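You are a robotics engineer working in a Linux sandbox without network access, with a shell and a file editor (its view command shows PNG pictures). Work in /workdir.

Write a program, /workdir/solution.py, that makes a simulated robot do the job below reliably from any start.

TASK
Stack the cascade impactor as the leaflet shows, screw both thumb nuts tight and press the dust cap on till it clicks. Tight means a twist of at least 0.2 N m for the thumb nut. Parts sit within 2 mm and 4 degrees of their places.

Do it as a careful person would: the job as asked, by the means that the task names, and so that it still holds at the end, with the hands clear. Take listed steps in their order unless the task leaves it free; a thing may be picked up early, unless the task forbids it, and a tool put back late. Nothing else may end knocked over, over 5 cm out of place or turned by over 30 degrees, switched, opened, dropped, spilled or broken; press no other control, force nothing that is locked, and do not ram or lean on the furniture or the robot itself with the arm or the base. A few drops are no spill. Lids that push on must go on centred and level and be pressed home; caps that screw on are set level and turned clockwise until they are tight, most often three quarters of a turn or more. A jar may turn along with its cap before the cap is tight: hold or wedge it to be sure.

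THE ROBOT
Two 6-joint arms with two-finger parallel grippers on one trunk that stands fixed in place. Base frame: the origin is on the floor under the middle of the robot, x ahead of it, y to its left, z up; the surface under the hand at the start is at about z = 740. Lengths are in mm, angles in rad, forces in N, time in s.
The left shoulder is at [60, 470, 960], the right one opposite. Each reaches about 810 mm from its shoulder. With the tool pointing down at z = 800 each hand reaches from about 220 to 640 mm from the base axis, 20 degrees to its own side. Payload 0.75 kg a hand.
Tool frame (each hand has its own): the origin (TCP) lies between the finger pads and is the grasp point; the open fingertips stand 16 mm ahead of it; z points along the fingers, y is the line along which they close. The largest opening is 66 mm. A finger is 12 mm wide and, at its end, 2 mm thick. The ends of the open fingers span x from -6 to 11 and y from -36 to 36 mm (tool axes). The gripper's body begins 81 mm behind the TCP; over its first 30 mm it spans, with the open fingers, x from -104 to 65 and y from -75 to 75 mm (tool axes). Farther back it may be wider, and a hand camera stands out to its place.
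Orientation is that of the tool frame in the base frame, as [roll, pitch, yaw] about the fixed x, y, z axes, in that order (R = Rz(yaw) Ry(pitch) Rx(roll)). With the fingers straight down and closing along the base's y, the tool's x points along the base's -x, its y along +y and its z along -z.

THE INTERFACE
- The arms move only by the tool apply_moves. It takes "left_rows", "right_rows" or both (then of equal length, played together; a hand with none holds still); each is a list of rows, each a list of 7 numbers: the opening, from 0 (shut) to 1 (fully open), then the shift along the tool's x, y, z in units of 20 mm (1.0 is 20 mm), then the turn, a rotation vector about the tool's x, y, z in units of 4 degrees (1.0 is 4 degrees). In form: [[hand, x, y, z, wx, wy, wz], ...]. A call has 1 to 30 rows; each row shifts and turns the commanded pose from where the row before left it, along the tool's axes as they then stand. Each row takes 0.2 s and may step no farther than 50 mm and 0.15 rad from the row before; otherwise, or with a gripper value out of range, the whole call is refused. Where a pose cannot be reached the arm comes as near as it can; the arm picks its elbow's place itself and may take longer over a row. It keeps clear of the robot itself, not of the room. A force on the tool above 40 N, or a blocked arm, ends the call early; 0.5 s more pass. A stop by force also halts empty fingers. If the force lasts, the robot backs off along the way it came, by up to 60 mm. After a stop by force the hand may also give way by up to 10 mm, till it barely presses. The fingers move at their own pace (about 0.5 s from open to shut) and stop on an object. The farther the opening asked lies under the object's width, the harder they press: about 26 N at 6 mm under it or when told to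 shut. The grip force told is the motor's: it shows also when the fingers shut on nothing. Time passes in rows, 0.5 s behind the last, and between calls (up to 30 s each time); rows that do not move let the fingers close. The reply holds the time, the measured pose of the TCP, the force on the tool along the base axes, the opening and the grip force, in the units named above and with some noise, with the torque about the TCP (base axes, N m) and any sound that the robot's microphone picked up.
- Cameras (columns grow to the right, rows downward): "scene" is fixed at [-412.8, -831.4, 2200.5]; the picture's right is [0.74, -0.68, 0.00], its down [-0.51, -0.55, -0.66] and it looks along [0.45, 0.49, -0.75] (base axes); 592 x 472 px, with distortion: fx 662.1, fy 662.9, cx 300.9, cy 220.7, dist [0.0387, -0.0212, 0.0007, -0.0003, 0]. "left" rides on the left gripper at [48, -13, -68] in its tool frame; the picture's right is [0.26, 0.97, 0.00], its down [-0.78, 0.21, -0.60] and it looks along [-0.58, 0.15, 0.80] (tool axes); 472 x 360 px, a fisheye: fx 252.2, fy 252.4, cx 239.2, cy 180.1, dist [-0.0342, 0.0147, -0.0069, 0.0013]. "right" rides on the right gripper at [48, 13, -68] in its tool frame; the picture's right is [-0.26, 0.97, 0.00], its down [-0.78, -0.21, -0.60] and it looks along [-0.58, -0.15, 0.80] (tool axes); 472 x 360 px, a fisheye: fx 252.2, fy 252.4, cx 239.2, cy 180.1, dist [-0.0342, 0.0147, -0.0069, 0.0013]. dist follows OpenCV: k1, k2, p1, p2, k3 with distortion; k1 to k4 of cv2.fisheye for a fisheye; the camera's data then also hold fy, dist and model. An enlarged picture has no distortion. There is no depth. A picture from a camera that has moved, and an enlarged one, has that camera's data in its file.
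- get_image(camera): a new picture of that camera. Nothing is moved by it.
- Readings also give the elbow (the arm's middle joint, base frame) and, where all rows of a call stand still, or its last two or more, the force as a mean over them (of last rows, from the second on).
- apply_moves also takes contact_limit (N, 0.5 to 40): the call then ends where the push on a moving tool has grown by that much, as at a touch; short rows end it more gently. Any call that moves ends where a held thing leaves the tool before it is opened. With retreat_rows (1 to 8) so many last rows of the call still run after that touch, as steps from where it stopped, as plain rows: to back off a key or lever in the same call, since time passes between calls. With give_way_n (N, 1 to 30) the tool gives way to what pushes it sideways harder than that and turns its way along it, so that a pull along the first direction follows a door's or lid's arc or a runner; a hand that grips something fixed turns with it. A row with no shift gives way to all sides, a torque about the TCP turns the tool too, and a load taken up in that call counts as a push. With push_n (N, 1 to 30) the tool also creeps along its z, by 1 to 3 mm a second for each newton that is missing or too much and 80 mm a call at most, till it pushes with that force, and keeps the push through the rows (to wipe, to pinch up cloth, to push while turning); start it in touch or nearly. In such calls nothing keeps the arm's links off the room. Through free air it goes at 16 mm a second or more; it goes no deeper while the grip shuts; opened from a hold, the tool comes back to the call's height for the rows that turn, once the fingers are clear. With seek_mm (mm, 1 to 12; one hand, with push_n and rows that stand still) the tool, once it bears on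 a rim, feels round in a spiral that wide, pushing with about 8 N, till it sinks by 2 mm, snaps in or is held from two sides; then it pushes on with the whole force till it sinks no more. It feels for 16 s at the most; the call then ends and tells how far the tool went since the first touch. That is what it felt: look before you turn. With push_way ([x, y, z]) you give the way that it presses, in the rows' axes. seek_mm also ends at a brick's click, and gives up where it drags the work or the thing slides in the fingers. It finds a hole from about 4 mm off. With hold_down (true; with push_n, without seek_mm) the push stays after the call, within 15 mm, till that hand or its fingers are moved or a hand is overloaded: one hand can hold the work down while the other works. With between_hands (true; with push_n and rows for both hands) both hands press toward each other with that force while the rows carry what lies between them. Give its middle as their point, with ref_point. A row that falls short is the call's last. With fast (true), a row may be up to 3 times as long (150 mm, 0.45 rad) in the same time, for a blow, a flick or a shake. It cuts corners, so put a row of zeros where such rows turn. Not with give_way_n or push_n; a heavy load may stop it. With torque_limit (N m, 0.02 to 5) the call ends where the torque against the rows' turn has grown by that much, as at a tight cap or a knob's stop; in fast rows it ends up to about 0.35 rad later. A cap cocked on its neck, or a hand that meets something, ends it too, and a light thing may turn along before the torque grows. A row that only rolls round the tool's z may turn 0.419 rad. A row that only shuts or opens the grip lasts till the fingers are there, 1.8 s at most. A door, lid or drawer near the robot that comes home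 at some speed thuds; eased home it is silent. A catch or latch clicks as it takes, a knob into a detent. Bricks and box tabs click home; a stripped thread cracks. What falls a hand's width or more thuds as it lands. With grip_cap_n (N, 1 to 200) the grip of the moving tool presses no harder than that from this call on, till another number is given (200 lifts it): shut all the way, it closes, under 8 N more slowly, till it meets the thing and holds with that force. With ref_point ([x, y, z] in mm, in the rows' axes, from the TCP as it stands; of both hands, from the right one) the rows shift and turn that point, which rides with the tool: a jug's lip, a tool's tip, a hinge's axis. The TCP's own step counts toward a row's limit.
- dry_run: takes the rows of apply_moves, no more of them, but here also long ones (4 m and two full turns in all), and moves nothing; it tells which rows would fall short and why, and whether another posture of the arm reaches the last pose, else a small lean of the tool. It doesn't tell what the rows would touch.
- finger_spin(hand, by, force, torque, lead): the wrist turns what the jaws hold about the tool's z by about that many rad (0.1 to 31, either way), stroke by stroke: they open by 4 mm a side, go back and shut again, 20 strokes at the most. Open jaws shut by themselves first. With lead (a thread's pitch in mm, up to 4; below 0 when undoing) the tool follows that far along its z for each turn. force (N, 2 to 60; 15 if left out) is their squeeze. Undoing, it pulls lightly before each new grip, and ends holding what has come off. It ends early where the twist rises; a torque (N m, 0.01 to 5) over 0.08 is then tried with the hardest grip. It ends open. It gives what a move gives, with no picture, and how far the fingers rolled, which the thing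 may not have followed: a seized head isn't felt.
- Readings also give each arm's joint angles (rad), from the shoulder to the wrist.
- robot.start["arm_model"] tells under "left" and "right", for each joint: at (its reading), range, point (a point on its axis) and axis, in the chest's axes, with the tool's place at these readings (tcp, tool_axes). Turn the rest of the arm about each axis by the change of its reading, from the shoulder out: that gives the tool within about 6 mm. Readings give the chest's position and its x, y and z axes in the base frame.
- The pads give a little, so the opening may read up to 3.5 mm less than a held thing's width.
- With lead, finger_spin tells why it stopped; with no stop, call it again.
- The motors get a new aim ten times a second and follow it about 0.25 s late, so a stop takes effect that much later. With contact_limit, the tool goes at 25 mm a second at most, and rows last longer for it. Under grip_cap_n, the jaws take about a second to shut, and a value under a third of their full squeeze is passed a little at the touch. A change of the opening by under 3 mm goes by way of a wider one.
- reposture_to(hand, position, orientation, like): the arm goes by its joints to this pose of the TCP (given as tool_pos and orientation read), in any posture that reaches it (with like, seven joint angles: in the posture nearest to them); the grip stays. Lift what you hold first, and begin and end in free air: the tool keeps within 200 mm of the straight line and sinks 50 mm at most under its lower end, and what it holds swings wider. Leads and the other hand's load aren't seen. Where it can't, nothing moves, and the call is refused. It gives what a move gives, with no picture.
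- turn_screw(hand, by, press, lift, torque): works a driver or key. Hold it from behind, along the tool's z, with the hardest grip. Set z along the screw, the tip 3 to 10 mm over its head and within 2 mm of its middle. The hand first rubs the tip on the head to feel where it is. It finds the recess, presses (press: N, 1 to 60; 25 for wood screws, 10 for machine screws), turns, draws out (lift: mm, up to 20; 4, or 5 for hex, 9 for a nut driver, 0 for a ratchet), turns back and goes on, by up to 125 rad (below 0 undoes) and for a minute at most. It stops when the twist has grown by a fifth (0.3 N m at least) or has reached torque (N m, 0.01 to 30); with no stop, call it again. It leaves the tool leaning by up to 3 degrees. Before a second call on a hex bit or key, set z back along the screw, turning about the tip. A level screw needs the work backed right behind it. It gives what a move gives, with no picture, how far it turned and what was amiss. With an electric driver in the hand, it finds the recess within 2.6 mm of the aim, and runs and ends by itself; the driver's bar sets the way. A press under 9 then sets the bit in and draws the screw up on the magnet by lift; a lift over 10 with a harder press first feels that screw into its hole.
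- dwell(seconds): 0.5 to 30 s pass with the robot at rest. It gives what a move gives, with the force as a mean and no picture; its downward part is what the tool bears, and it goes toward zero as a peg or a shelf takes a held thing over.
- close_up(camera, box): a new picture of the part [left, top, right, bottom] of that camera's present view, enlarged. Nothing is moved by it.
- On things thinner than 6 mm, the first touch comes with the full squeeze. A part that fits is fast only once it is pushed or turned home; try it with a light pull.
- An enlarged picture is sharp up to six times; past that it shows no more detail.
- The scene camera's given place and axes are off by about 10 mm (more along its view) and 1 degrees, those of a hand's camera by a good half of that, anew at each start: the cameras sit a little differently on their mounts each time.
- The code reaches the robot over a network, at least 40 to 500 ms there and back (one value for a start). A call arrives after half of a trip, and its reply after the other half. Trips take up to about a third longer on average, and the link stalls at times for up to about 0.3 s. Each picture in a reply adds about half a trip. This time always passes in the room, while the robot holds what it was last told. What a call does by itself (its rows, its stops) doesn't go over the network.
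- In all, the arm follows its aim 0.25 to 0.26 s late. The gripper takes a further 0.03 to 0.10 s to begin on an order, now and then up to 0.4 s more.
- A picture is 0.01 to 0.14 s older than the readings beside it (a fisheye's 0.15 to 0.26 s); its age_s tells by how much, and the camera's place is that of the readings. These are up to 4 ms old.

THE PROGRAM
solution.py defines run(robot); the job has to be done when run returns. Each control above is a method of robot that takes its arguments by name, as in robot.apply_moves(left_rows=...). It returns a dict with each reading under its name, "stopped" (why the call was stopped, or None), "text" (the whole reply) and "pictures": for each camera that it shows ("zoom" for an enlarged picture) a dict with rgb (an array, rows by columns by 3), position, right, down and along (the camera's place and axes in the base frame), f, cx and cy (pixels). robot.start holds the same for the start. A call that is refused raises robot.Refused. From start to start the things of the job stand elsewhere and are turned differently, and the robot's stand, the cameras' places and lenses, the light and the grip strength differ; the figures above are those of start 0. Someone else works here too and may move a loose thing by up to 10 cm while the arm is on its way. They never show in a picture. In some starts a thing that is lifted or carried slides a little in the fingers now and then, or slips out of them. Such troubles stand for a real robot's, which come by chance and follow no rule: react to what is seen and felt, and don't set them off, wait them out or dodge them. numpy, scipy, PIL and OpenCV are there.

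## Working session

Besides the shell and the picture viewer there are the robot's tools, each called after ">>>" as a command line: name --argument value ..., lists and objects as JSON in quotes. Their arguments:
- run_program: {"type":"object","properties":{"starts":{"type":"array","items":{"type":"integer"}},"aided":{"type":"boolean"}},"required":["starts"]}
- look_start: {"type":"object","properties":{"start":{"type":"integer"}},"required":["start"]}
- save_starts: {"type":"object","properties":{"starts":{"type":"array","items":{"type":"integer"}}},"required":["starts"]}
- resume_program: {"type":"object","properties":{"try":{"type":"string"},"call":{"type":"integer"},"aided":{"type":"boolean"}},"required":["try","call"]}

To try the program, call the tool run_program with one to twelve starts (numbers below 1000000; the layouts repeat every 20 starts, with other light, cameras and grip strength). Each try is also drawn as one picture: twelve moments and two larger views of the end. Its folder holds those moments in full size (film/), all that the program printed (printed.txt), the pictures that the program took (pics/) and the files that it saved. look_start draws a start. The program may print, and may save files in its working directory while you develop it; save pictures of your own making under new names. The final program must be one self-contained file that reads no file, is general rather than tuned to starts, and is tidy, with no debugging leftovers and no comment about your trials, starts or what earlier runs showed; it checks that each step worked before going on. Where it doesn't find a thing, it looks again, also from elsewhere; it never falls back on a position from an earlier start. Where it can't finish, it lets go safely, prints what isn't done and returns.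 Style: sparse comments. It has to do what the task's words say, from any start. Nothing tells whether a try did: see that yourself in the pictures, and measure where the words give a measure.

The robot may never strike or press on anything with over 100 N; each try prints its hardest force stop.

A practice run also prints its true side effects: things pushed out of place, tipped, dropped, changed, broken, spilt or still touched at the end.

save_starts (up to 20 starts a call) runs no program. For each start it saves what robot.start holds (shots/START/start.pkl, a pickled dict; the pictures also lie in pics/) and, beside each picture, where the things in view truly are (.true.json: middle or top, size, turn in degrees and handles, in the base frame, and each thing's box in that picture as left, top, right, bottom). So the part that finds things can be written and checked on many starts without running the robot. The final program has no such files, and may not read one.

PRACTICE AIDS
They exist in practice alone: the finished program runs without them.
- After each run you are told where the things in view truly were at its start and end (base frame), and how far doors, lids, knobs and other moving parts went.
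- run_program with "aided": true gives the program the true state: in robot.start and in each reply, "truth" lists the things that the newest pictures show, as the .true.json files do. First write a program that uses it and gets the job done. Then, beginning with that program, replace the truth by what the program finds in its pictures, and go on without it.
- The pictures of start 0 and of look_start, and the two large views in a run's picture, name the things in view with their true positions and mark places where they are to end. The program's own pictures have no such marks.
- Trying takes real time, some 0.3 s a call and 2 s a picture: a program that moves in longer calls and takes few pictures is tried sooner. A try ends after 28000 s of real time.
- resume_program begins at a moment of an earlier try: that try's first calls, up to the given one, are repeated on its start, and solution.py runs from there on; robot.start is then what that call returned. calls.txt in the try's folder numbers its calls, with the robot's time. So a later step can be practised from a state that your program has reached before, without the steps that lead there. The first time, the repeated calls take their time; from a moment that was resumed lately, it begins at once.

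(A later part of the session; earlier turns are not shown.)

```bash
cd /workdir && ls && wc -l src/*.py && cat tmp/full.py
```

```text
__pycache__
build.py
dev.py
ed.py
harness.py
mont.py
pics
plt.py
res.py
runs
shots
show.py
sm.py
solution.py
src
src_024
start0
tmp
tr.py
    33 src/a_geom.py
    49 src/b_cam.py
    65 src/c_kin.py
   183 src/d_shapes.py
   125 src/e_fit.py
   120 src/f_colour.py
   353 src/g_world.py
   156 src/h_arm.py
   102 src/i_plan.py
   258 src/j_hand.py
   275 src/k_job.py
   371 src/l_fit.py
  2090 total
import sys,glob;sys.path[:0]=['/workdir/src','/workdir']
from harness import *
import l_fit
def run(robot):
    l_fit.run(Logged(robot))
```

```bash
cd /workdir && cat src/a_geom.py src/b_cam.py src/c_kin.py src/d_shapes.py
```

```text
import numpy as np
from scipy.spatial.transform import Rotation

UP = np.array([0.0, 0.0, 1.0])


def rot(v):
    return Rotation.from_rotvec(v).as_matrix()


def rotvec(R):
    return Rotation.from_matrix(R).as_rotvec()


def unit(v):
    v = np.asarray(v, float)
    return v / np.maximum(np.linalg.norm(v, axis=-1, keepdims=True), 1e-12)


def frame(R=None, p=(0, 0, 0)):
    T = np.eye(4)
    if R is not None:
        T[:3, :3] = R
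    T[:3, 3] = p
    return T


def inv(T):
    return frame(T[:3, :3].T, -T[:3, :3].T @ T[:3, 3])


def apply(T, P):
    return np.asarray(P, float) @ T[:3, :3].T + T[:3, 3]
from a_geom import *
import cv2


class View:
    """A picture with its lens; points are in the camera's frame (x right, y down, z ahead)."""

    def __init__(self, pic):
        self.rgb = np.ascontiguousarray(pic['rgb'], np.uint8)
        self.h, self.w = self.rgb.shape[:2]
        self.f = np.array([pic['f'], pic.get('fy', pic['f'])], float)
        self.c = np.array([pic['cx'], pic['cy']], float)
        self.model = pic.get('model')
        self.dist = np.array(pic.get('dist', np.zeros(5)), float)
        self.told = frame(rot(rotvec(np.c_[pic['right'], pic['down'], pic['along']])), pic['position'])
        self.pose = self.told

    def project(self, P):
        P = np.asarray(P, float)
        k = self.dist
        if self.model == 'fisheye':
            r = np.maximum(np.hypot(P[..., 0], P[..., 1]), 1e-9)
            t = np.minimum(np.arctan2(r, P[..., 2]), 1.6)
            s = t * t
            m = P[..., :2] * (t * (1 + s * (k[0] + s * (k[1] + s * (k[2] + s * k[3])))) / r)[..., None]
        else:
            m = P[..., :2] / np.maximum(P[..., 2:], 1.0)
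            if self.model == 'radial':
                s = np.minimum((m * m).sum(-1, keepdims=True), 1.0)
                m = m * (1 + s * (k[0] + s * (k[1] + s * k[4])))
        return m * self.f + self.c

    def ray(self, uv):
        m = (np.asarray(uv, float) - self.c) / self.f
        d = np.maximum(np.linalg.norm(m, axis=-1, keepdims=True), 1e-9)
        k, t = self.dist, d
        if self.model == 'fisheye':
            for _ in range(6):
                s = t * t
                t = d / (1 + s * (k[0] + s * (k[1] + s * (k[2] + s * k[3]))))
            return np.concatenate([m / d * np.sin(t), np.cos(t)], -1)
        if self.model == 'radial':
            for _ in range(6):
                s = t * t
                t = d / (1 + s * (k[0] + s * (k[1] + s * k[4])))
        return unit(np.concatenate([m / d * t, np.ones_like(d)], -1))

    def pixel(self, P):
        return self.project(apply(inv(self.pose), P))
from a_geom import *

UPPER_ARM, FOREARM, HAND_LENGTH = np.array([59.5, 0.0, 300.0]), 300.0, 199.8
Q_LOW = np.array([-3.05, -1.81, 0.035, -3.05, -1.83, -3.05])
Q_HIGH = np.array([3.05, 1.22, 3.10, 3.05, 2.19, 3.05])
SHOULDER = {'left': np.array([60.0, 470.0, 960.0]), 'right': np.array([60.0, -470.0, 960.0])}


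def rot_y(a):
    c, s = np.cos(a), np.sin(a)
    return np.array([[c, 0, s], [0, 1, 0], [-s, 0, c]])


def rot_z(a):
    c, s = np.cos(a), np.sin(a)
    return np.array([[c, -s, 0], [s, c, 0], [0, 0, 1]])


def leaning(heading, lean):
    """Tool axes with the fingers pointing `lean` off straight down, toward `heading`."""
    return rot_z(heading) @ rot_y(np.pi - lean)


def forward(side, q):
    R = rot_z(q[0]) @ rot_y(q[1])
    elbow = SHOULDER[side] + R @ UPPER_ARM
    R = R @ rot_y(q[2])
    wrist = elbow + FOREARM * R[:, 2]
    R = R @ rot_z(q[3]) @ rot_y(q[4]) @ rot_z(q[5])
    return frame(R, wrist + HAND_LENGTH * R[:, 2])


def elbow_of(side, q):
    return SHOULDER[side] + rot_z(q[0]) @ rot_y(q[1]) @ UPPER_ARM


def inverse(side, T, near=None, margin=0.0):
    """Joint angles for a tool pose (nearest to `near` if given), or None if out of reach."""
    w = T[:3, 3] - HAND_LENGTH * T[:3, 2] - SHOULDER[side]
    d, upper = np.linalg.norm(w), np.linalg.norm(UPPER_ARM)
    if not 120 < d < upper + FOREARM - 0.5 - 100 * margin:
        return None
    line = np.arctan2(np.hypot(w[0], w[1]), w[2])
    q0 = np.arctan2(w[1], w[0])
    q1 = line - np.arccos((upper**2 + d**2 - FOREARM**2) / (2 * upper * d)) - np.arctan2(UPPER_ARM[0], UPPER_ARM[2])
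    pitch = line + np.arccos((FOREARM**2 + d**2 - upper**2) / (2 * FOREARM * d))
    M = (rot_z(q0) @ rot_y(pitch)).T @ T[:3, :3]
    q = np.array([q0, q1, pitch - q1, np.arctan2(M[1, 2], M[0, 2]),
                  np.arccos(np.clip(M[2, 2], -1, 1)), np.arctan2(M[2, 1], -M[2, 0])])
    options = [q]
    if near is not None:
        options.append(q * [1, 1, 1, 1, -1, 1] - np.pi * np.sign(q) * [0, 0, 0, 1, 0, 1])
        options = [min(options, key=lambda o: np.abs(o - near).sum())]
    q = options[0]
    return q if np.all(q > Q_LOW + margin) and np.all(q < Q_HIGH - margin) else None


def joint_axes(side, q):
    """Each joint's axis and a point on it."""
    R = rot_z(q[0]) @ rot_y(q[1] + q[2])
    elbow = elbow_of(side, q)
    wrist = elbow + FOREARM * R[:, 2]
    W = R @ rot_z(q[3]) @ rot_y(q[4])
    return (np.array([UP, R[:, 1], R[:, 1], R[:, 2], W[:, 1], W[:, 2]]),
            np.array([SHOULDER[side], SHOULDER[side], elbow, wrist, wrist, wrist]))
from b_cam import *

SIGHT_STEPS = 0.6 * 1.3 ** np.arange(20)


def circle(x, y, z, r, weight=1.0):
    a = np.linspace(0, 2 * np.pi, int(16 + 2.6 * r), endpoint=False)
    c, s, o = np.cos(a), np.sin(a), np.ones_like(a)
    return np.c_[x + r * c, y + r * s, z * o, -s, c, 0 * o, weight * o]


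def segment(a, b, weight=1.0, spacing=2.5):
    a, b = np.array(a, float), np.array(b, float)
    n = int(max(2, np.linalg.norm(b - a) / spacing))
    t = (np.arange(n)[:, None] + 0.5) / n
    return np.c_[a + t * (b - a), np.tile(unit(b - a), (n, 1)), np.full(n, weight)]


def beyond(*excess):
    """Signed distance from a box, given by how far a point lies beyond each pair of its faces."""
    excess = np.array(excess)
    return np.linalg.norm(np.maximum(excess, 0), axis=0) + np.minimum(excess.max(0), 0)


def distance(solids, P):
    return np.min([s.distance(P) for s in solids], 0)


class Turned:
    """A solid of revolution: its profile (r, z) and the circles (r, z, weight) that show on it."""

    def __init__(self, profile, circles, at=(0, 0)):
        self.profile, self.at = np.array(profile, float), np.array(at, float)
        self.fixed = np.vstack([circle(*at, z, r, w) for r, z, w in circles])
        size = (self.profile.max(0) * 10).astype(int) + 5
        self.section = np.zeros(size[::-1], np.uint8)
        cv2.fillPoly(self.section, [np.round(self.profile * 10).astype(np.int32) + [0, 2]], 1)
        self.section = cv2.erode(self.section, np.ones((3, 3), np.uint8)).astype(bool)

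    def edges(self, eye):
        out = [self.fixed]
        d = eye[:2] - self.at
        for (r0, z0), (r1, z1) in zip(self.profile, self.profile[1:]):
            if r0 == r1 and z1 - z0 > 2.5 and np.linalg.norm(d) > r0 + 1:
                for s in (-1, 1):
                    a = np.arctan2(d[1], d[0]) + s * np.arccos(r0 / np.linalg.norm(d))
                    x, y = self.at + r0 * np.array([np.cos(a), np.sin(a)])
                    out.append(segment((x, y, z0), (x, y, z1), spacing=max(1.0, (z1 - z0) / 30)))
        return np.vstack(out)

    def hides(self, P, D, reach):
        Q = P[:, :2] - self.at
        nearest = -(Q * D[:, :2]).sum(1) / np.maximum((D[:, :2] ** 2).sum(1), 1e-6)
        t = np.c_[np.tile(SIGHT_STEPS, (len(P), 1)), np.maximum(nearest, 0.6)]
        t = np.minimum(t, reach[:, None])
        r = np.hypot(Q[:, :1] + t * D[:, :1], Q[:, 1:] + t * D[:, 1:2])
        rows = np.clip(np.round((P[:, 2:] + t * D[:, 2:]) * 10).astype(int) + 2, 0, len(self.section) - 1)
        return self.section[rows, np.minimum(np.round(r * 10).astype(int), self.section.shape[1] - 1)].any(1)

    def distance(self, P):
        r = np.linalg.norm(P[..., :2] - self.at, axis=-1)
        return np.min([beyond(r - max(r0, r1), np.abs(P[..., 2] - (z0 + z1) / 2) - (z1 - z0) / 2)
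                       for (r0, z0), (r1, z1) in zip(self.profile, self.profile[1:]) if z1 > z0], 0)


class Slab:
    """A flat bar on z = 0 with holes (x, r) along its middle."""

    def __init__(self, length, width, height, holes=()):
        self.half, self.height, self.holes = np.array([length, width]) / 2, height, holes
        corners = [self.half * s for s in ((1, 1), (-1, 1), (-1, -1), (1, -1))]
        out = []
        for a, b in zip(corners, corners[1:] + corners[:1]):
            out += [segment((*a, height), (*b, height)), segment((*a, 0), (*b, 0), 0.4),
                    segment((*a, 0), (*a, height), 0.7)]
        out += [circle(x, 0, height, r, 0.6) for x, r in holes]
        self.fixed = np.vstack(out)

    def edges(self, eye):
        return self.fixed

    def hides(self, P, D, reach):
        X = P[:, None] + np.minimum(SIGHT_STEPS, reach[:, None])[..., None] * D[:, None]
        inside = np.all(np.abs(X[..., :2]) < self.half - 0.1, -1) & (X[..., 2] > 0.1) & (X[..., 2] < self.height - 0.1)
        for x, r in self.holes:
            inside &= np.hypot(X[..., 0] - x, X[..., 1]) > r + 0.1
        return inside.any(1)

    def distance(self, P):
        x, y, z = np.moveaxis(np.abs(P - [0, 0, self.height / 2]), -1, 0)
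        return beyond(x - self.half[0], y - self.half[1], z - self.height / 2)


class Placed:
    """Solids set at a pose within a larger assembly."""

    def __init__(self, solids, pose):
        self.solids, self.pose, self.back = solids, pose, inv(pose)
        self.fixed = np.vstack([apply(pose, s.fixed[:, :3]) for s in solids])

    def edges(self, eye):
        E = np.vstack([s.edges(apply(self.back, eye)) for s in self.solids])
        return np.c_[apply(self.pose, E[:, :3]), E[:, 3:6] @ self.pose[:3, :3].T, E[:, 6]]

    def hides(self, P, D, reach):
        return np.any([s.hides(apply(self.back, P), D @ self.pose[:3, :3], reach) for s in self.solids], 0)

    def distance(self, P):
        return distance(self.solids, apply(self.back, P))


FINGERTIP = 15.6
# Sections of a finger: distance from the tip, x from and to, y from and to (beyond half the gap).
FINGER = np.array([[0, -1.2, 8.6, 0, 2], [14, -6.2, 11.5, 1.4, 8.2], [28, -11.2, 14.4, 2.8, 14.3],
                   [45, -17.2, 18, 4.5, 21.8], [52, -20.5, 21, 5, 25], [58, -24, 26, 5.3, 27],
                   [68, -29, 29.5, 6.3, 28.5], [76, -27, 27, 7, 29], [90, -21, 21, 7, 29]])


class Fingers:
    """Both fingers in the tool's frame."""

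    def __init__(self, gap):
        self.half = max(gap, 0) / 2

    def corner(self, section, x, y, side):
        row = FINGER[section]
        return row[1 + x], side * (self.half + row[3 + y]), FINGERTIP - row[0]

    def sections(self, side):
        return np.array([[self.corner(k, x, y, side) for x in (0, 1) for y in (0, 1)] for k in range(len(FINGER))])

    def edges(self, eye):
        lines = (((0, 1, 0), (0, 0, 0)), ((0, 0, 0), (3, 0, 0)), ((0, 1, 1), (2, 1, 1)))
        return np.vstack([segment(self.corner(*a, side), self.corner(*b, side), spacing=1.0)
                          for side in (-1, 1) for a, b in lines])

    def hides(self, P, D, reach):
        return np.zeros(len(P), bool)


class SolidFingers(Fingers):
    def hides(self, P, D, reach):
        t = np.maximum(reach[:, None] - np.arange(15, 125, 3.0), 0)
        X = P[:, None] + t[..., None] * D[:, None]
        s, y = FINGERTIP - X[..., 2], np.abs(X[..., 1]) - self.half
        x0, x1, y0, y1 = (np.interp(s, FINGER[:, 0], FINGER[:, k]) for k in range(1, 5))
        return ((s > -1) & (X[..., 0] > x0 - 1) & (X[..., 0] < x1 + 1) & (y > y0 - 0.3) & (y < y1 + 1)).any(1)


def unhidden(solids, P, eye):
    reach = np.linalg.norm(eye - P, axis=1)
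    D = (eye - P) / reach[:, None]
    return ~np.any([s.hides(P, D, reach) for s in solids], 0)


def ring(h, marks=()):
    return [Turned([(0, 0), (19.5, 0), (20.5, 1), (20.5, SPIGOT), (24.5, SPIGOT), (25, SPIGOT + 0.5), (25, h - 0.5),
                    (24.5, h), (22.2, h), (21, h - 1.2), (21, h - 5.5), (0, h - 5.5)],
                   [(24.9, h - 0.4, 1), (24.9, SPIGOT + 0.4, 0.7), (22.2, h, 0.5), (21, h - 1.2, 0.5),
                    (21, h - 5.5, 0.3), (19.6, 0, 0.7), *[(r, h - 5.5, 1) for r in marks]])]


SPIGOT, CUP_TOP, TUBE_TOP = 5.0, 40.0, 201.0
ROD_OFFSET, ROD_SHOULDER, ROD_TOP = 48.0, 169.0, 189.0
RODS = [Turned([(0, 14), (6.5, 14), (6.5, ROD_SHOULDER), (3.9, ROD_SHOULDER), (3.9, ROD_TOP - 1), (3, ROD_TOP),
                (0, ROD_TOP)], [(6.5, 14, 1), (6.5, ROD_SHOULDER, 1), (3.3, ROD_TOP, 1)], (s * ROD_OFFSET, 0))
        for s in (-1, 1)]
SHAPES = {
    'filter': ring(16, [18]),
    'plate': ring(16, [13.5]),
    'stage': ring(19),
    'cone': [Turned([(0, 0), (19.5, 0), (20.5, 1), (20.5, SPIGOT), (25, SPIGOT), (25, 14.2), (19, 17.5), (13, 20.7),
                     (7, 24), (7, 54), (6, 55), (0, 55)], [(25, SPIGOT, 0.7), (25, 14.2, 1), (6.7, 54.3, 1)])],
    'nut': [Turned([(4.3, 0), (7.9, 0), (7.9, 5.8), (13.4, 5.8), (13.3, 14.2), (12.6, 15), (4.3, 15)],
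                   [(12.8, 14.96, 1), (4.3, 15, 1.5), (13.4, 6.1, 0.7), (7.9, 0, 1), (4.4, 0, 1.5)])],
    'cap': [Turned([(0, 0), (10, 0), (10, 13.8), (8.8, 15), (0, 15)],
                   [(7.2, 0, 1), (10, 0, 1), (9.8, 14.2, 0.7), (9.2, 15.1, 0.4)])],
    'yoke': [Slab(124, 26, 9, [(-ROD_OFFSET, 5.5), (0, 8.7), (ROD_OFFSET, 5.5)])],
    'base': [Slab(139.8, 89.8, 13.6),
             Turned([(0, 13), (25, 13), (25, CUP_TOP - 0.5), (24.5, CUP_TOP), (22.2, CUP_TOP), (21, CUP_TOP - 1.2),
                     (21, CUP_TOP - 5.5), (0, CUP_TOP - 5.5)],
                    [(25, 14, 1), (24.9, CUP_TOP - 0.4, 1), (21.3, CUP_TOP - 1, 0.3)]), *RODS],
}
```

```bash
cd /workdir && cat src/e_fit.py src/f_colour.py
```

```text
from d_shapes import *
from collections import namedtuple

Fit = namedtuple('Fit', 'pose information slope match shown points')


def sample(image, uv):
    uv = np.asarray(uv, np.float32)
    flat = uv.reshape(-1, uv.shape[-2], 2)
    out = cv2.remap(image, flat[..., 0], flat[..., 1], cv2.INTER_LINEAR, borderMode=cv2.BORDER_REPLICATE)
    return out.reshape(uv.shape[:-1] + image.shape[2:])


def nudge(T, d):
    return frame(rot(d[3:]) @ T[:3, :3], T[:3, 3] + d[:3])


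def difference(A, B):
    return np.r_[A[:3, 3] - B[:3, 3], rotvec(A[:3, :3] @ B[:3, :3].T)]


def spread(shift, turn):
    return np.diag(np.square(np.r_[np.broadcast_to(shift, 3), np.broadcast_to(turn, 3)]))


class EdgeView(View):
    """A picture prepared for laying models over its edges."""

    def __init__(self, pic):
        super().__init__(pic)
        self.smooth = cv2.GaussianBlur(self.rgb.astype(np.float32), (0, 0), 0.7)
        tone = np.log(self.smooth + 25)
        gx, gy = cv2.Sobel(tone, -1, 1, 0) / 8, cv2.Sobel(tone, -1, 0, 1) / 8
        power = (gx * gx + gy * gy).sum(-1)
        self.grain = np.dstack([(gx * gx - gy * gy).sum(-1), 2 * (gx * gy).sum(-1)]) / (power + 0.004)[..., None]
        self.inside = np.zeros((self.h, self.w), np.uint8)
        self.inside[3:-3, 3:-3] = 1
        if self.model == 'fisheye':
            v, u = np.mgrid[:self.h, :self.w]
            self.inside[np.hypot(u - self.c[0], v - self.c[1]) > 0.98 * self.f[0]] = 0
        self.blockers = []

    def shows(self, uv):
        k = np.round(uv).astype(int)
        return self.inside[np.clip(k[..., 1], 0, self.h - 1), np.clip(k[..., 0], 0, self.w - 1)] > 0

    def model_edges(self, solids, T):
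        """The edge points of a model that this picture can show, and their share of all that face it."""
        eye = apply(inv(T), self.pose[:3, 3])
        E = np.vstack([s.edges(eye) for s in solids])
        E = E[unhidden(solids, E[:, :3], eye)]
        whole = max(E[:, 6].sum(), 1)
        P = apply(inv(self.pose) @ T, E[:, :3])
        E = E[self.shows(self.project(P)) & (P[:, 2] > 10)]
        for others, B in self.blockers:
            to_blocker = inv(self.pose @ B) @ T
            E = E[unhidden(others, apply(to_blocker, E[:, :3]), apply(to_blocker, eye))]
        return E, E[:, 6].sum() / whole

    def trace(self, E, T):
        """Pixels and unit normals of model edges."""
        M = inv(self.pose) @ T
        uv = self.project(apply(M, E[:, :3]))
        along = self.project(apply(M, E[:, :3] + 0.2 * E[:, 3:6])) - uv
        return uv, unit(along[:, ::-1] * [1, -1])

    def search(self, solids, T, reach, scales=(1.0,)):
        """Slides the model over the picture; gives the best score and the pose moved there."""
        E = self.model_edges(solids, T)[0]
        E = E[::len(E) // 150 + 1]
        uv, n = self.trace(E, T)
        origin = self.pixel(T[:3, 3])
        wanted = (np.c_[n[:, 0] ** 2 - n[:, 1] ** 2, 2 * n[:, 0] * n[:, 1]] * E[:, 6:]).astype(np.float32)
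        pad = 2 * reach + 1
        grain = np.pad(self.grain * self.inside[..., None], ((pad, pad), (pad, pad), (0, 0)))
        windows = np.lib.stride_tricks.sliding_window_view(grain, (pad, pad), (0, 1))
        best = (-1.0, T)
        for scale in scales:
            k = np.round(origin + (uv - origin) * scale).astype(int) + pad - reach
            k = np.clip(k, 0, [self.w + pad, self.h + pad])
            total = np.einsum('ncvu,nc->vu', windows[k[:, 1], k[:, 0]], wanted)
            v, u = np.unravel_index(total.argmax(), total.shape)
            score = total[v, u] / (E[:, 6].sum() + 5)
            if score > best[0]:
                far = np.linalg.norm(T[:3, 3] - self.pose[:3, 3]) / scale
                best = (score, frame(T[:3, :3], apply(self.pose, self.ray(origin + [u - reach, v - reach]) * far)))
        return best

    def nearest_edges(self, uv, n, width):
        steps = np.arange(-int(5 * width) - 3, int(5 * width) + 4) * 0.5
        line = sample(self.smooth, uv[:, None] + steps[:, None] * n[:, None])
        rise = line[:, 2:] - line[:, :-2]
        level = line[:, 2:-2] + 25
        a, b, c = (np.linalg.norm(r / level, axis=-1) for r in (rise[:, :-2], rise[:, 1:-1], rise[:, 2:]))
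        place = steps[2:-2] + 0.25 * (a - c) / np.minimum(a - 2 * b + c, -1e-6)
        strength = np.where((b >= a) & (b > c), b * b / (b * b + 0.004), 0)
        pick = np.arange(len(uv)), (strength * np.sqrt(b) * np.exp(-0.5 * (steps[2:-2] / width) ** 2)).argmax(1)
        offset = np.clip(place[pick], steps[0], steps[-1])
        g = unit(sample(self.grain, uv + offset[:, None] * n))
        aligned = g[:, 0] * (n[:, 0] ** 2 - n[:, 1] ** 2) + g[:, 1] * 2 * n[:, 0] * n[:, 1]
        return offset, strength[pick] * np.clip(2 * aligned - 0.8, 0, 1)

    def fit(self, solids, T, slack, prior=None, widths=(2.5, 1.5, 1, 1)):
        """Refines a pose on the edges; slack is the covariance of the prior pose (base axes)."""
        prior = T if prior is None else prior
        pull = np.linalg.inv(slack)
        for k, width in enumerate(widths):
            if k % 2 == 0:
                E, shown = self.model_edges(solids, T)
            if len(E) < 15:
                return Fit(T, np.zeros((6, 6)), np.zeros(6), 0.0, 0.0, 0)
            uv, n = self.trace(E, T)
            offset, strength = self.nearest_edges(uv, n, width)
            arm = E[:, :3] @ T[:3, :3].T
            G = np.stack([((self.pixel(arm + T[:3, 3] + 0.1 * e) - uv) * n).sum(1) * 10 for e in np.eye(3)], 1)
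            J = np.c_[G, np.cross(arm, G)]
            miss = offset
            for _ in range(4):
                w = E[:, 6] * strength / (1 + (miss / (0.6 * width)) ** 2) ** 2
                H = (J * w[:, None]).T @ J
                step = np.linalg.solve(H + pull, J.T @ (w * offset) + pull @ difference(prior, T))
                miss = offset - J @ step
            T = nudge(T, step)
        met = E[:, 6] * np.minimum(2 * strength, 1) * np.exp(-0.5 * (miss / width) ** 2)
        return Fit(T, H, J.T @ (w * miss), met.sum() / E[:, 6].sum(), shown, len(E))
from e_fit import *
from c_kin import *

TABLE = 740.0
LEAFLET_HALF_WIDTH, LEAFLET_HEIGHT, LEAFLET_LEAN = 210.0, 296.0, np.radians(15)
CELL = 2.0
GRID_X, GRID_Y = np.arange(150, 780, CELL), np.arange(-640, 640, CELL)
GRID = np.stack(np.meshgrid(GRID_X, GRID_Y, indexing='ij'), -1)
# Hue range (degrees) and saturation range in log colour ratios, balanced on the mat.
HUES = {'mat': (185, 255, 0.09, 0.25), 'green': (202, 240, 0.25, 9), 'teal': (160, 200, 0.2, 9),
        'blue': (100, 155, 0.25, 9), 'purple': (40, 90, 0.2, 9), 'red': (340, 380, 0.28, 9),
        'orange': (300, 335, 0.4, 9), 'yellow': (255, 300, 0.23, 9), 'beige': (272, 320, 0.09, 0.23)}


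class Plan:
    """A picture laid flat on the table, with each cell sorted by colour."""

    def __init__(self, view, height=12.0):
        uv = view.pixel(np.dstack([GRID, np.full(GRID.shape[:2], TABLE + height)]))
        eye = view.pose[:3, 3]
        self.seen = view.shows(uv) & (sample(view.uncovered, uv) > 0)
        self.seen &= np.linalg.norm(GRID - eye[:2], axis=-1) < 1.5 * (eye[2] - TABLE)
        tone = np.log(sample(view.smooth, uv) + 6)
        tint, light = tone[..., ::2] - tone[..., 1:2], tone.max(-1)
        mat_tint, mat_light = np.array([-0.17, -0.12]), 5.0
        for width in (0.11, 0.06, 0.04):
            like = self.seen & (np.linalg.norm(tint - mat_tint, axis=-1) < width)
            if like.sum() > 200:
                mat_tint, mat_light = np.median(tint[like], 0), np.median(light[like])
        tint = tint - mat_tint - [0.125, 0.105]
        hue, vivid = np.degrees(np.arctan2(tint[..., 1], tint[..., 0])), np.linalg.norm(tint, axis=-1)
        self.colour = {name: self.seen & ((hue - a) % 360 < b - a) & (vivid > low) & (vivid <= high)
                       for name, (a, b, low, high) in HUES.items()}
        dark = light < mat_light - 0.7
        self.colour['black'] = self.seen & dark & (vivid < 0.2)
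        self.colour['grey'] = self.seen & ~dark & (vivid < 0.09)

    def spots(self, zones):
        """Places where every zone (colours, inner and outer radius, share wanted) is met, best first."""
        masks = [np.any([self.colour[c] for c in zone[0].split()], 0) for zone in zones]
        reach = int(zones[0][2] / CELL) * 2 + 1
        score = 1.0 * (cv2.blur(masks[0] * 1.0, (reach, reach)) > 0.1)
        for mask, (_, inner, outer, share) in zip(masks, zones):
            k = np.arange(60)
            radii = np.sqrt(np.linspace(inner**2, outer**2, len(k))) / CELL
            i, j = np.nonzero(score)
            probes = (np.clip(i[:, None] + np.round(radii * np.cos(2.4 * k)).astype(int), 0, len(GRID_X) - 1),
                      np.clip(j[:, None] + np.round(radii * np.sin(2.4 * k)).astype(int), 0, len(GRID_Y) - 1))
            seen = self.seen[probes].mean(1)
            found = mask[probes].mean(1) / (seen + 0.05)
            score[i, j] *= np.where((found > share) & (seen > 0.55), found, 0)
        score = cv2.GaussianBlur(score, (0, 0), 1.5)
        out = []
        while score.max() > 0.005 and len(out) < 6:
            out.append(GRID[np.unravel_index(score.argmax(), score.shape)])
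            score[np.linalg.norm(GRID - out[-1], axis=-1) < 30] = 0
        return out

    def covered(self, near, reach, radius):
        """Places near a point around which no mat shows."""
        free = cv2.distanceTransform((~cv2.medianBlur(self.colour['mat'].astype(np.uint8), 5).astype(bool)).astype(np.uint8),
                                     cv2.DIST_L2, 3) * CELL
        merit = (self.seen & (free > radius) & (free < radius + 20)) * (reach - np.linalg.norm(GRID - near, axis=-1))
        out = []
        while merit.max() > 0 and len(out) < 8:
            out.append(GRID[np.unravel_index(merit.argmax(), merit.shape)])
            merit[np.linalg.norm(GRID - out[-1], axis=-1) < 18] = 0
        return out

    def bars(self):
        """Middles and directions of long teal patches."""
        count, labels = cv2.connectedComponents(self.colour['teal'].astype(np.uint8))
        out = []
        for k in np.flatnonzero(np.bincount(labels.ravel(), minlength=count) * CELL**2 > 1500):
            if k:
                middle, size, angle = cv2.minAreaRect(GRID[labels == k].astype(np.float32))
                if 105 < max(size) < 150 and min(size) < 45:
                    out.append((np.array(middle), np.radians(angle + 90 * (size[1] > size[0]))))
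        return out


def find_leaflet(plans):
    """The leaflet's pose, from the strip of mat that it hides in every picture."""
    mat = sum(p.colour['mat'] * 1.0 for p in plans) / np.clip(sum(p.seen * 1.0 for p in plans), 1, 3)
    mat = np.minimum(mat, 1).astype(np.float32)
    x, y = np.mgrid[-65:66, -145:146] * CELL
    found = []
    for yaw in np.radians(np.arange(-10, 11, 2)):
        depth, across = x * np.cos(yaw) + y * np.sin(yaw), np.abs(y * np.cos(yaw) - x * np.sin(yaw))
        under = (depth > 0) & (depth < 80) & (across < LEAFLET_HALF_WIDTH)
        around = (depth > -25) & (depth < 80) & (across < LEAFLET_HALF_WIDTH + 70)
        score = cv2.filter2D(mat, -1, (around - 2.0 * under).astype(np.float32), borderType=cv2.BORDER_CONSTANT)
        found.append((score.max(), yaw, *GRID[np.unravel_index(score.argmax(), score.shape)]))
    _, yaw, x, y = max(found)
    return frame(rot_z(yaw), (x, y, TABLE))


Kind = namedtuple('Kind', 'solids count zones radius height width tip_height')


def stage(colour):
    return Kind(SHAPES['stage'], 1, [(colour, 0, 14, 0.6), (colour, 16, 23, 0.6), ('mat', 34, 42, 0.35)], 25, 19, 50, 6.5)


KINDS = {
    'red stage': stage('red'), 'blue stage': stage('blue'), 'yellow stage': stage('yellow'),
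    'filter holder': Kind(SHAPES['filter'], 1, [('purple', 19, 25, 0.5), ('mat', 34, 42, 0.35)], 25, 16, 50, 5.5),
    'green stage': stage('green'),
    'yoke bar': Kind(SHAPES['yoke'], 1, None, 63, 9, 26, 2.0),
    'dust cap': Kind(SHAPES['cap'], 1, [('orange', 0, 8, 0.6), ('mat', 20, 27, 0.45)], 10, 15, 20, 4.0),
    'base': Kind(SHAPES['base'], 1, [('black', 0, 24, 0.35), ('grey', 34, 44, 0.35), ('mat', 85, 100, 0.3)],
                 84, ROD_TOP, 0, 0),
    'inlet cone': Kind(SHAPES['cone'], 1, [('black', 0, 23, 0.6), ('mat', 34, 42, 0.35)], 25, 55, 50, 5.0),
    'collection plate': Kind(SHAPES['plate'], 4, [('beige', 0, 10, 0.5), ('grey black', 16, 24, 0.3),
                                                  ('mat', 34, 42, 0.35)], 25, 16, 50, 5.5),
    'thumb nut': Kind(SHAPES['nut'], 2, [('yellow beige', 6, 12, 0.5), ('mat', 21, 28, 0.5)], 13.5, 15, 27, 5.0),
}
# The angles, besides upright, at which a fallen part can come to rest; other round parts lie on the side or top.
TIPS = {'thumb nut': (46.5, 90, 180), 'inlet cone': (90, 114), 'yoke bar': (), 'base': ()}
LANDMARKS = ('red stage', 'blue stage', 'yellow stage', 'green stage', 'filter holder', 'yoke bar')
```

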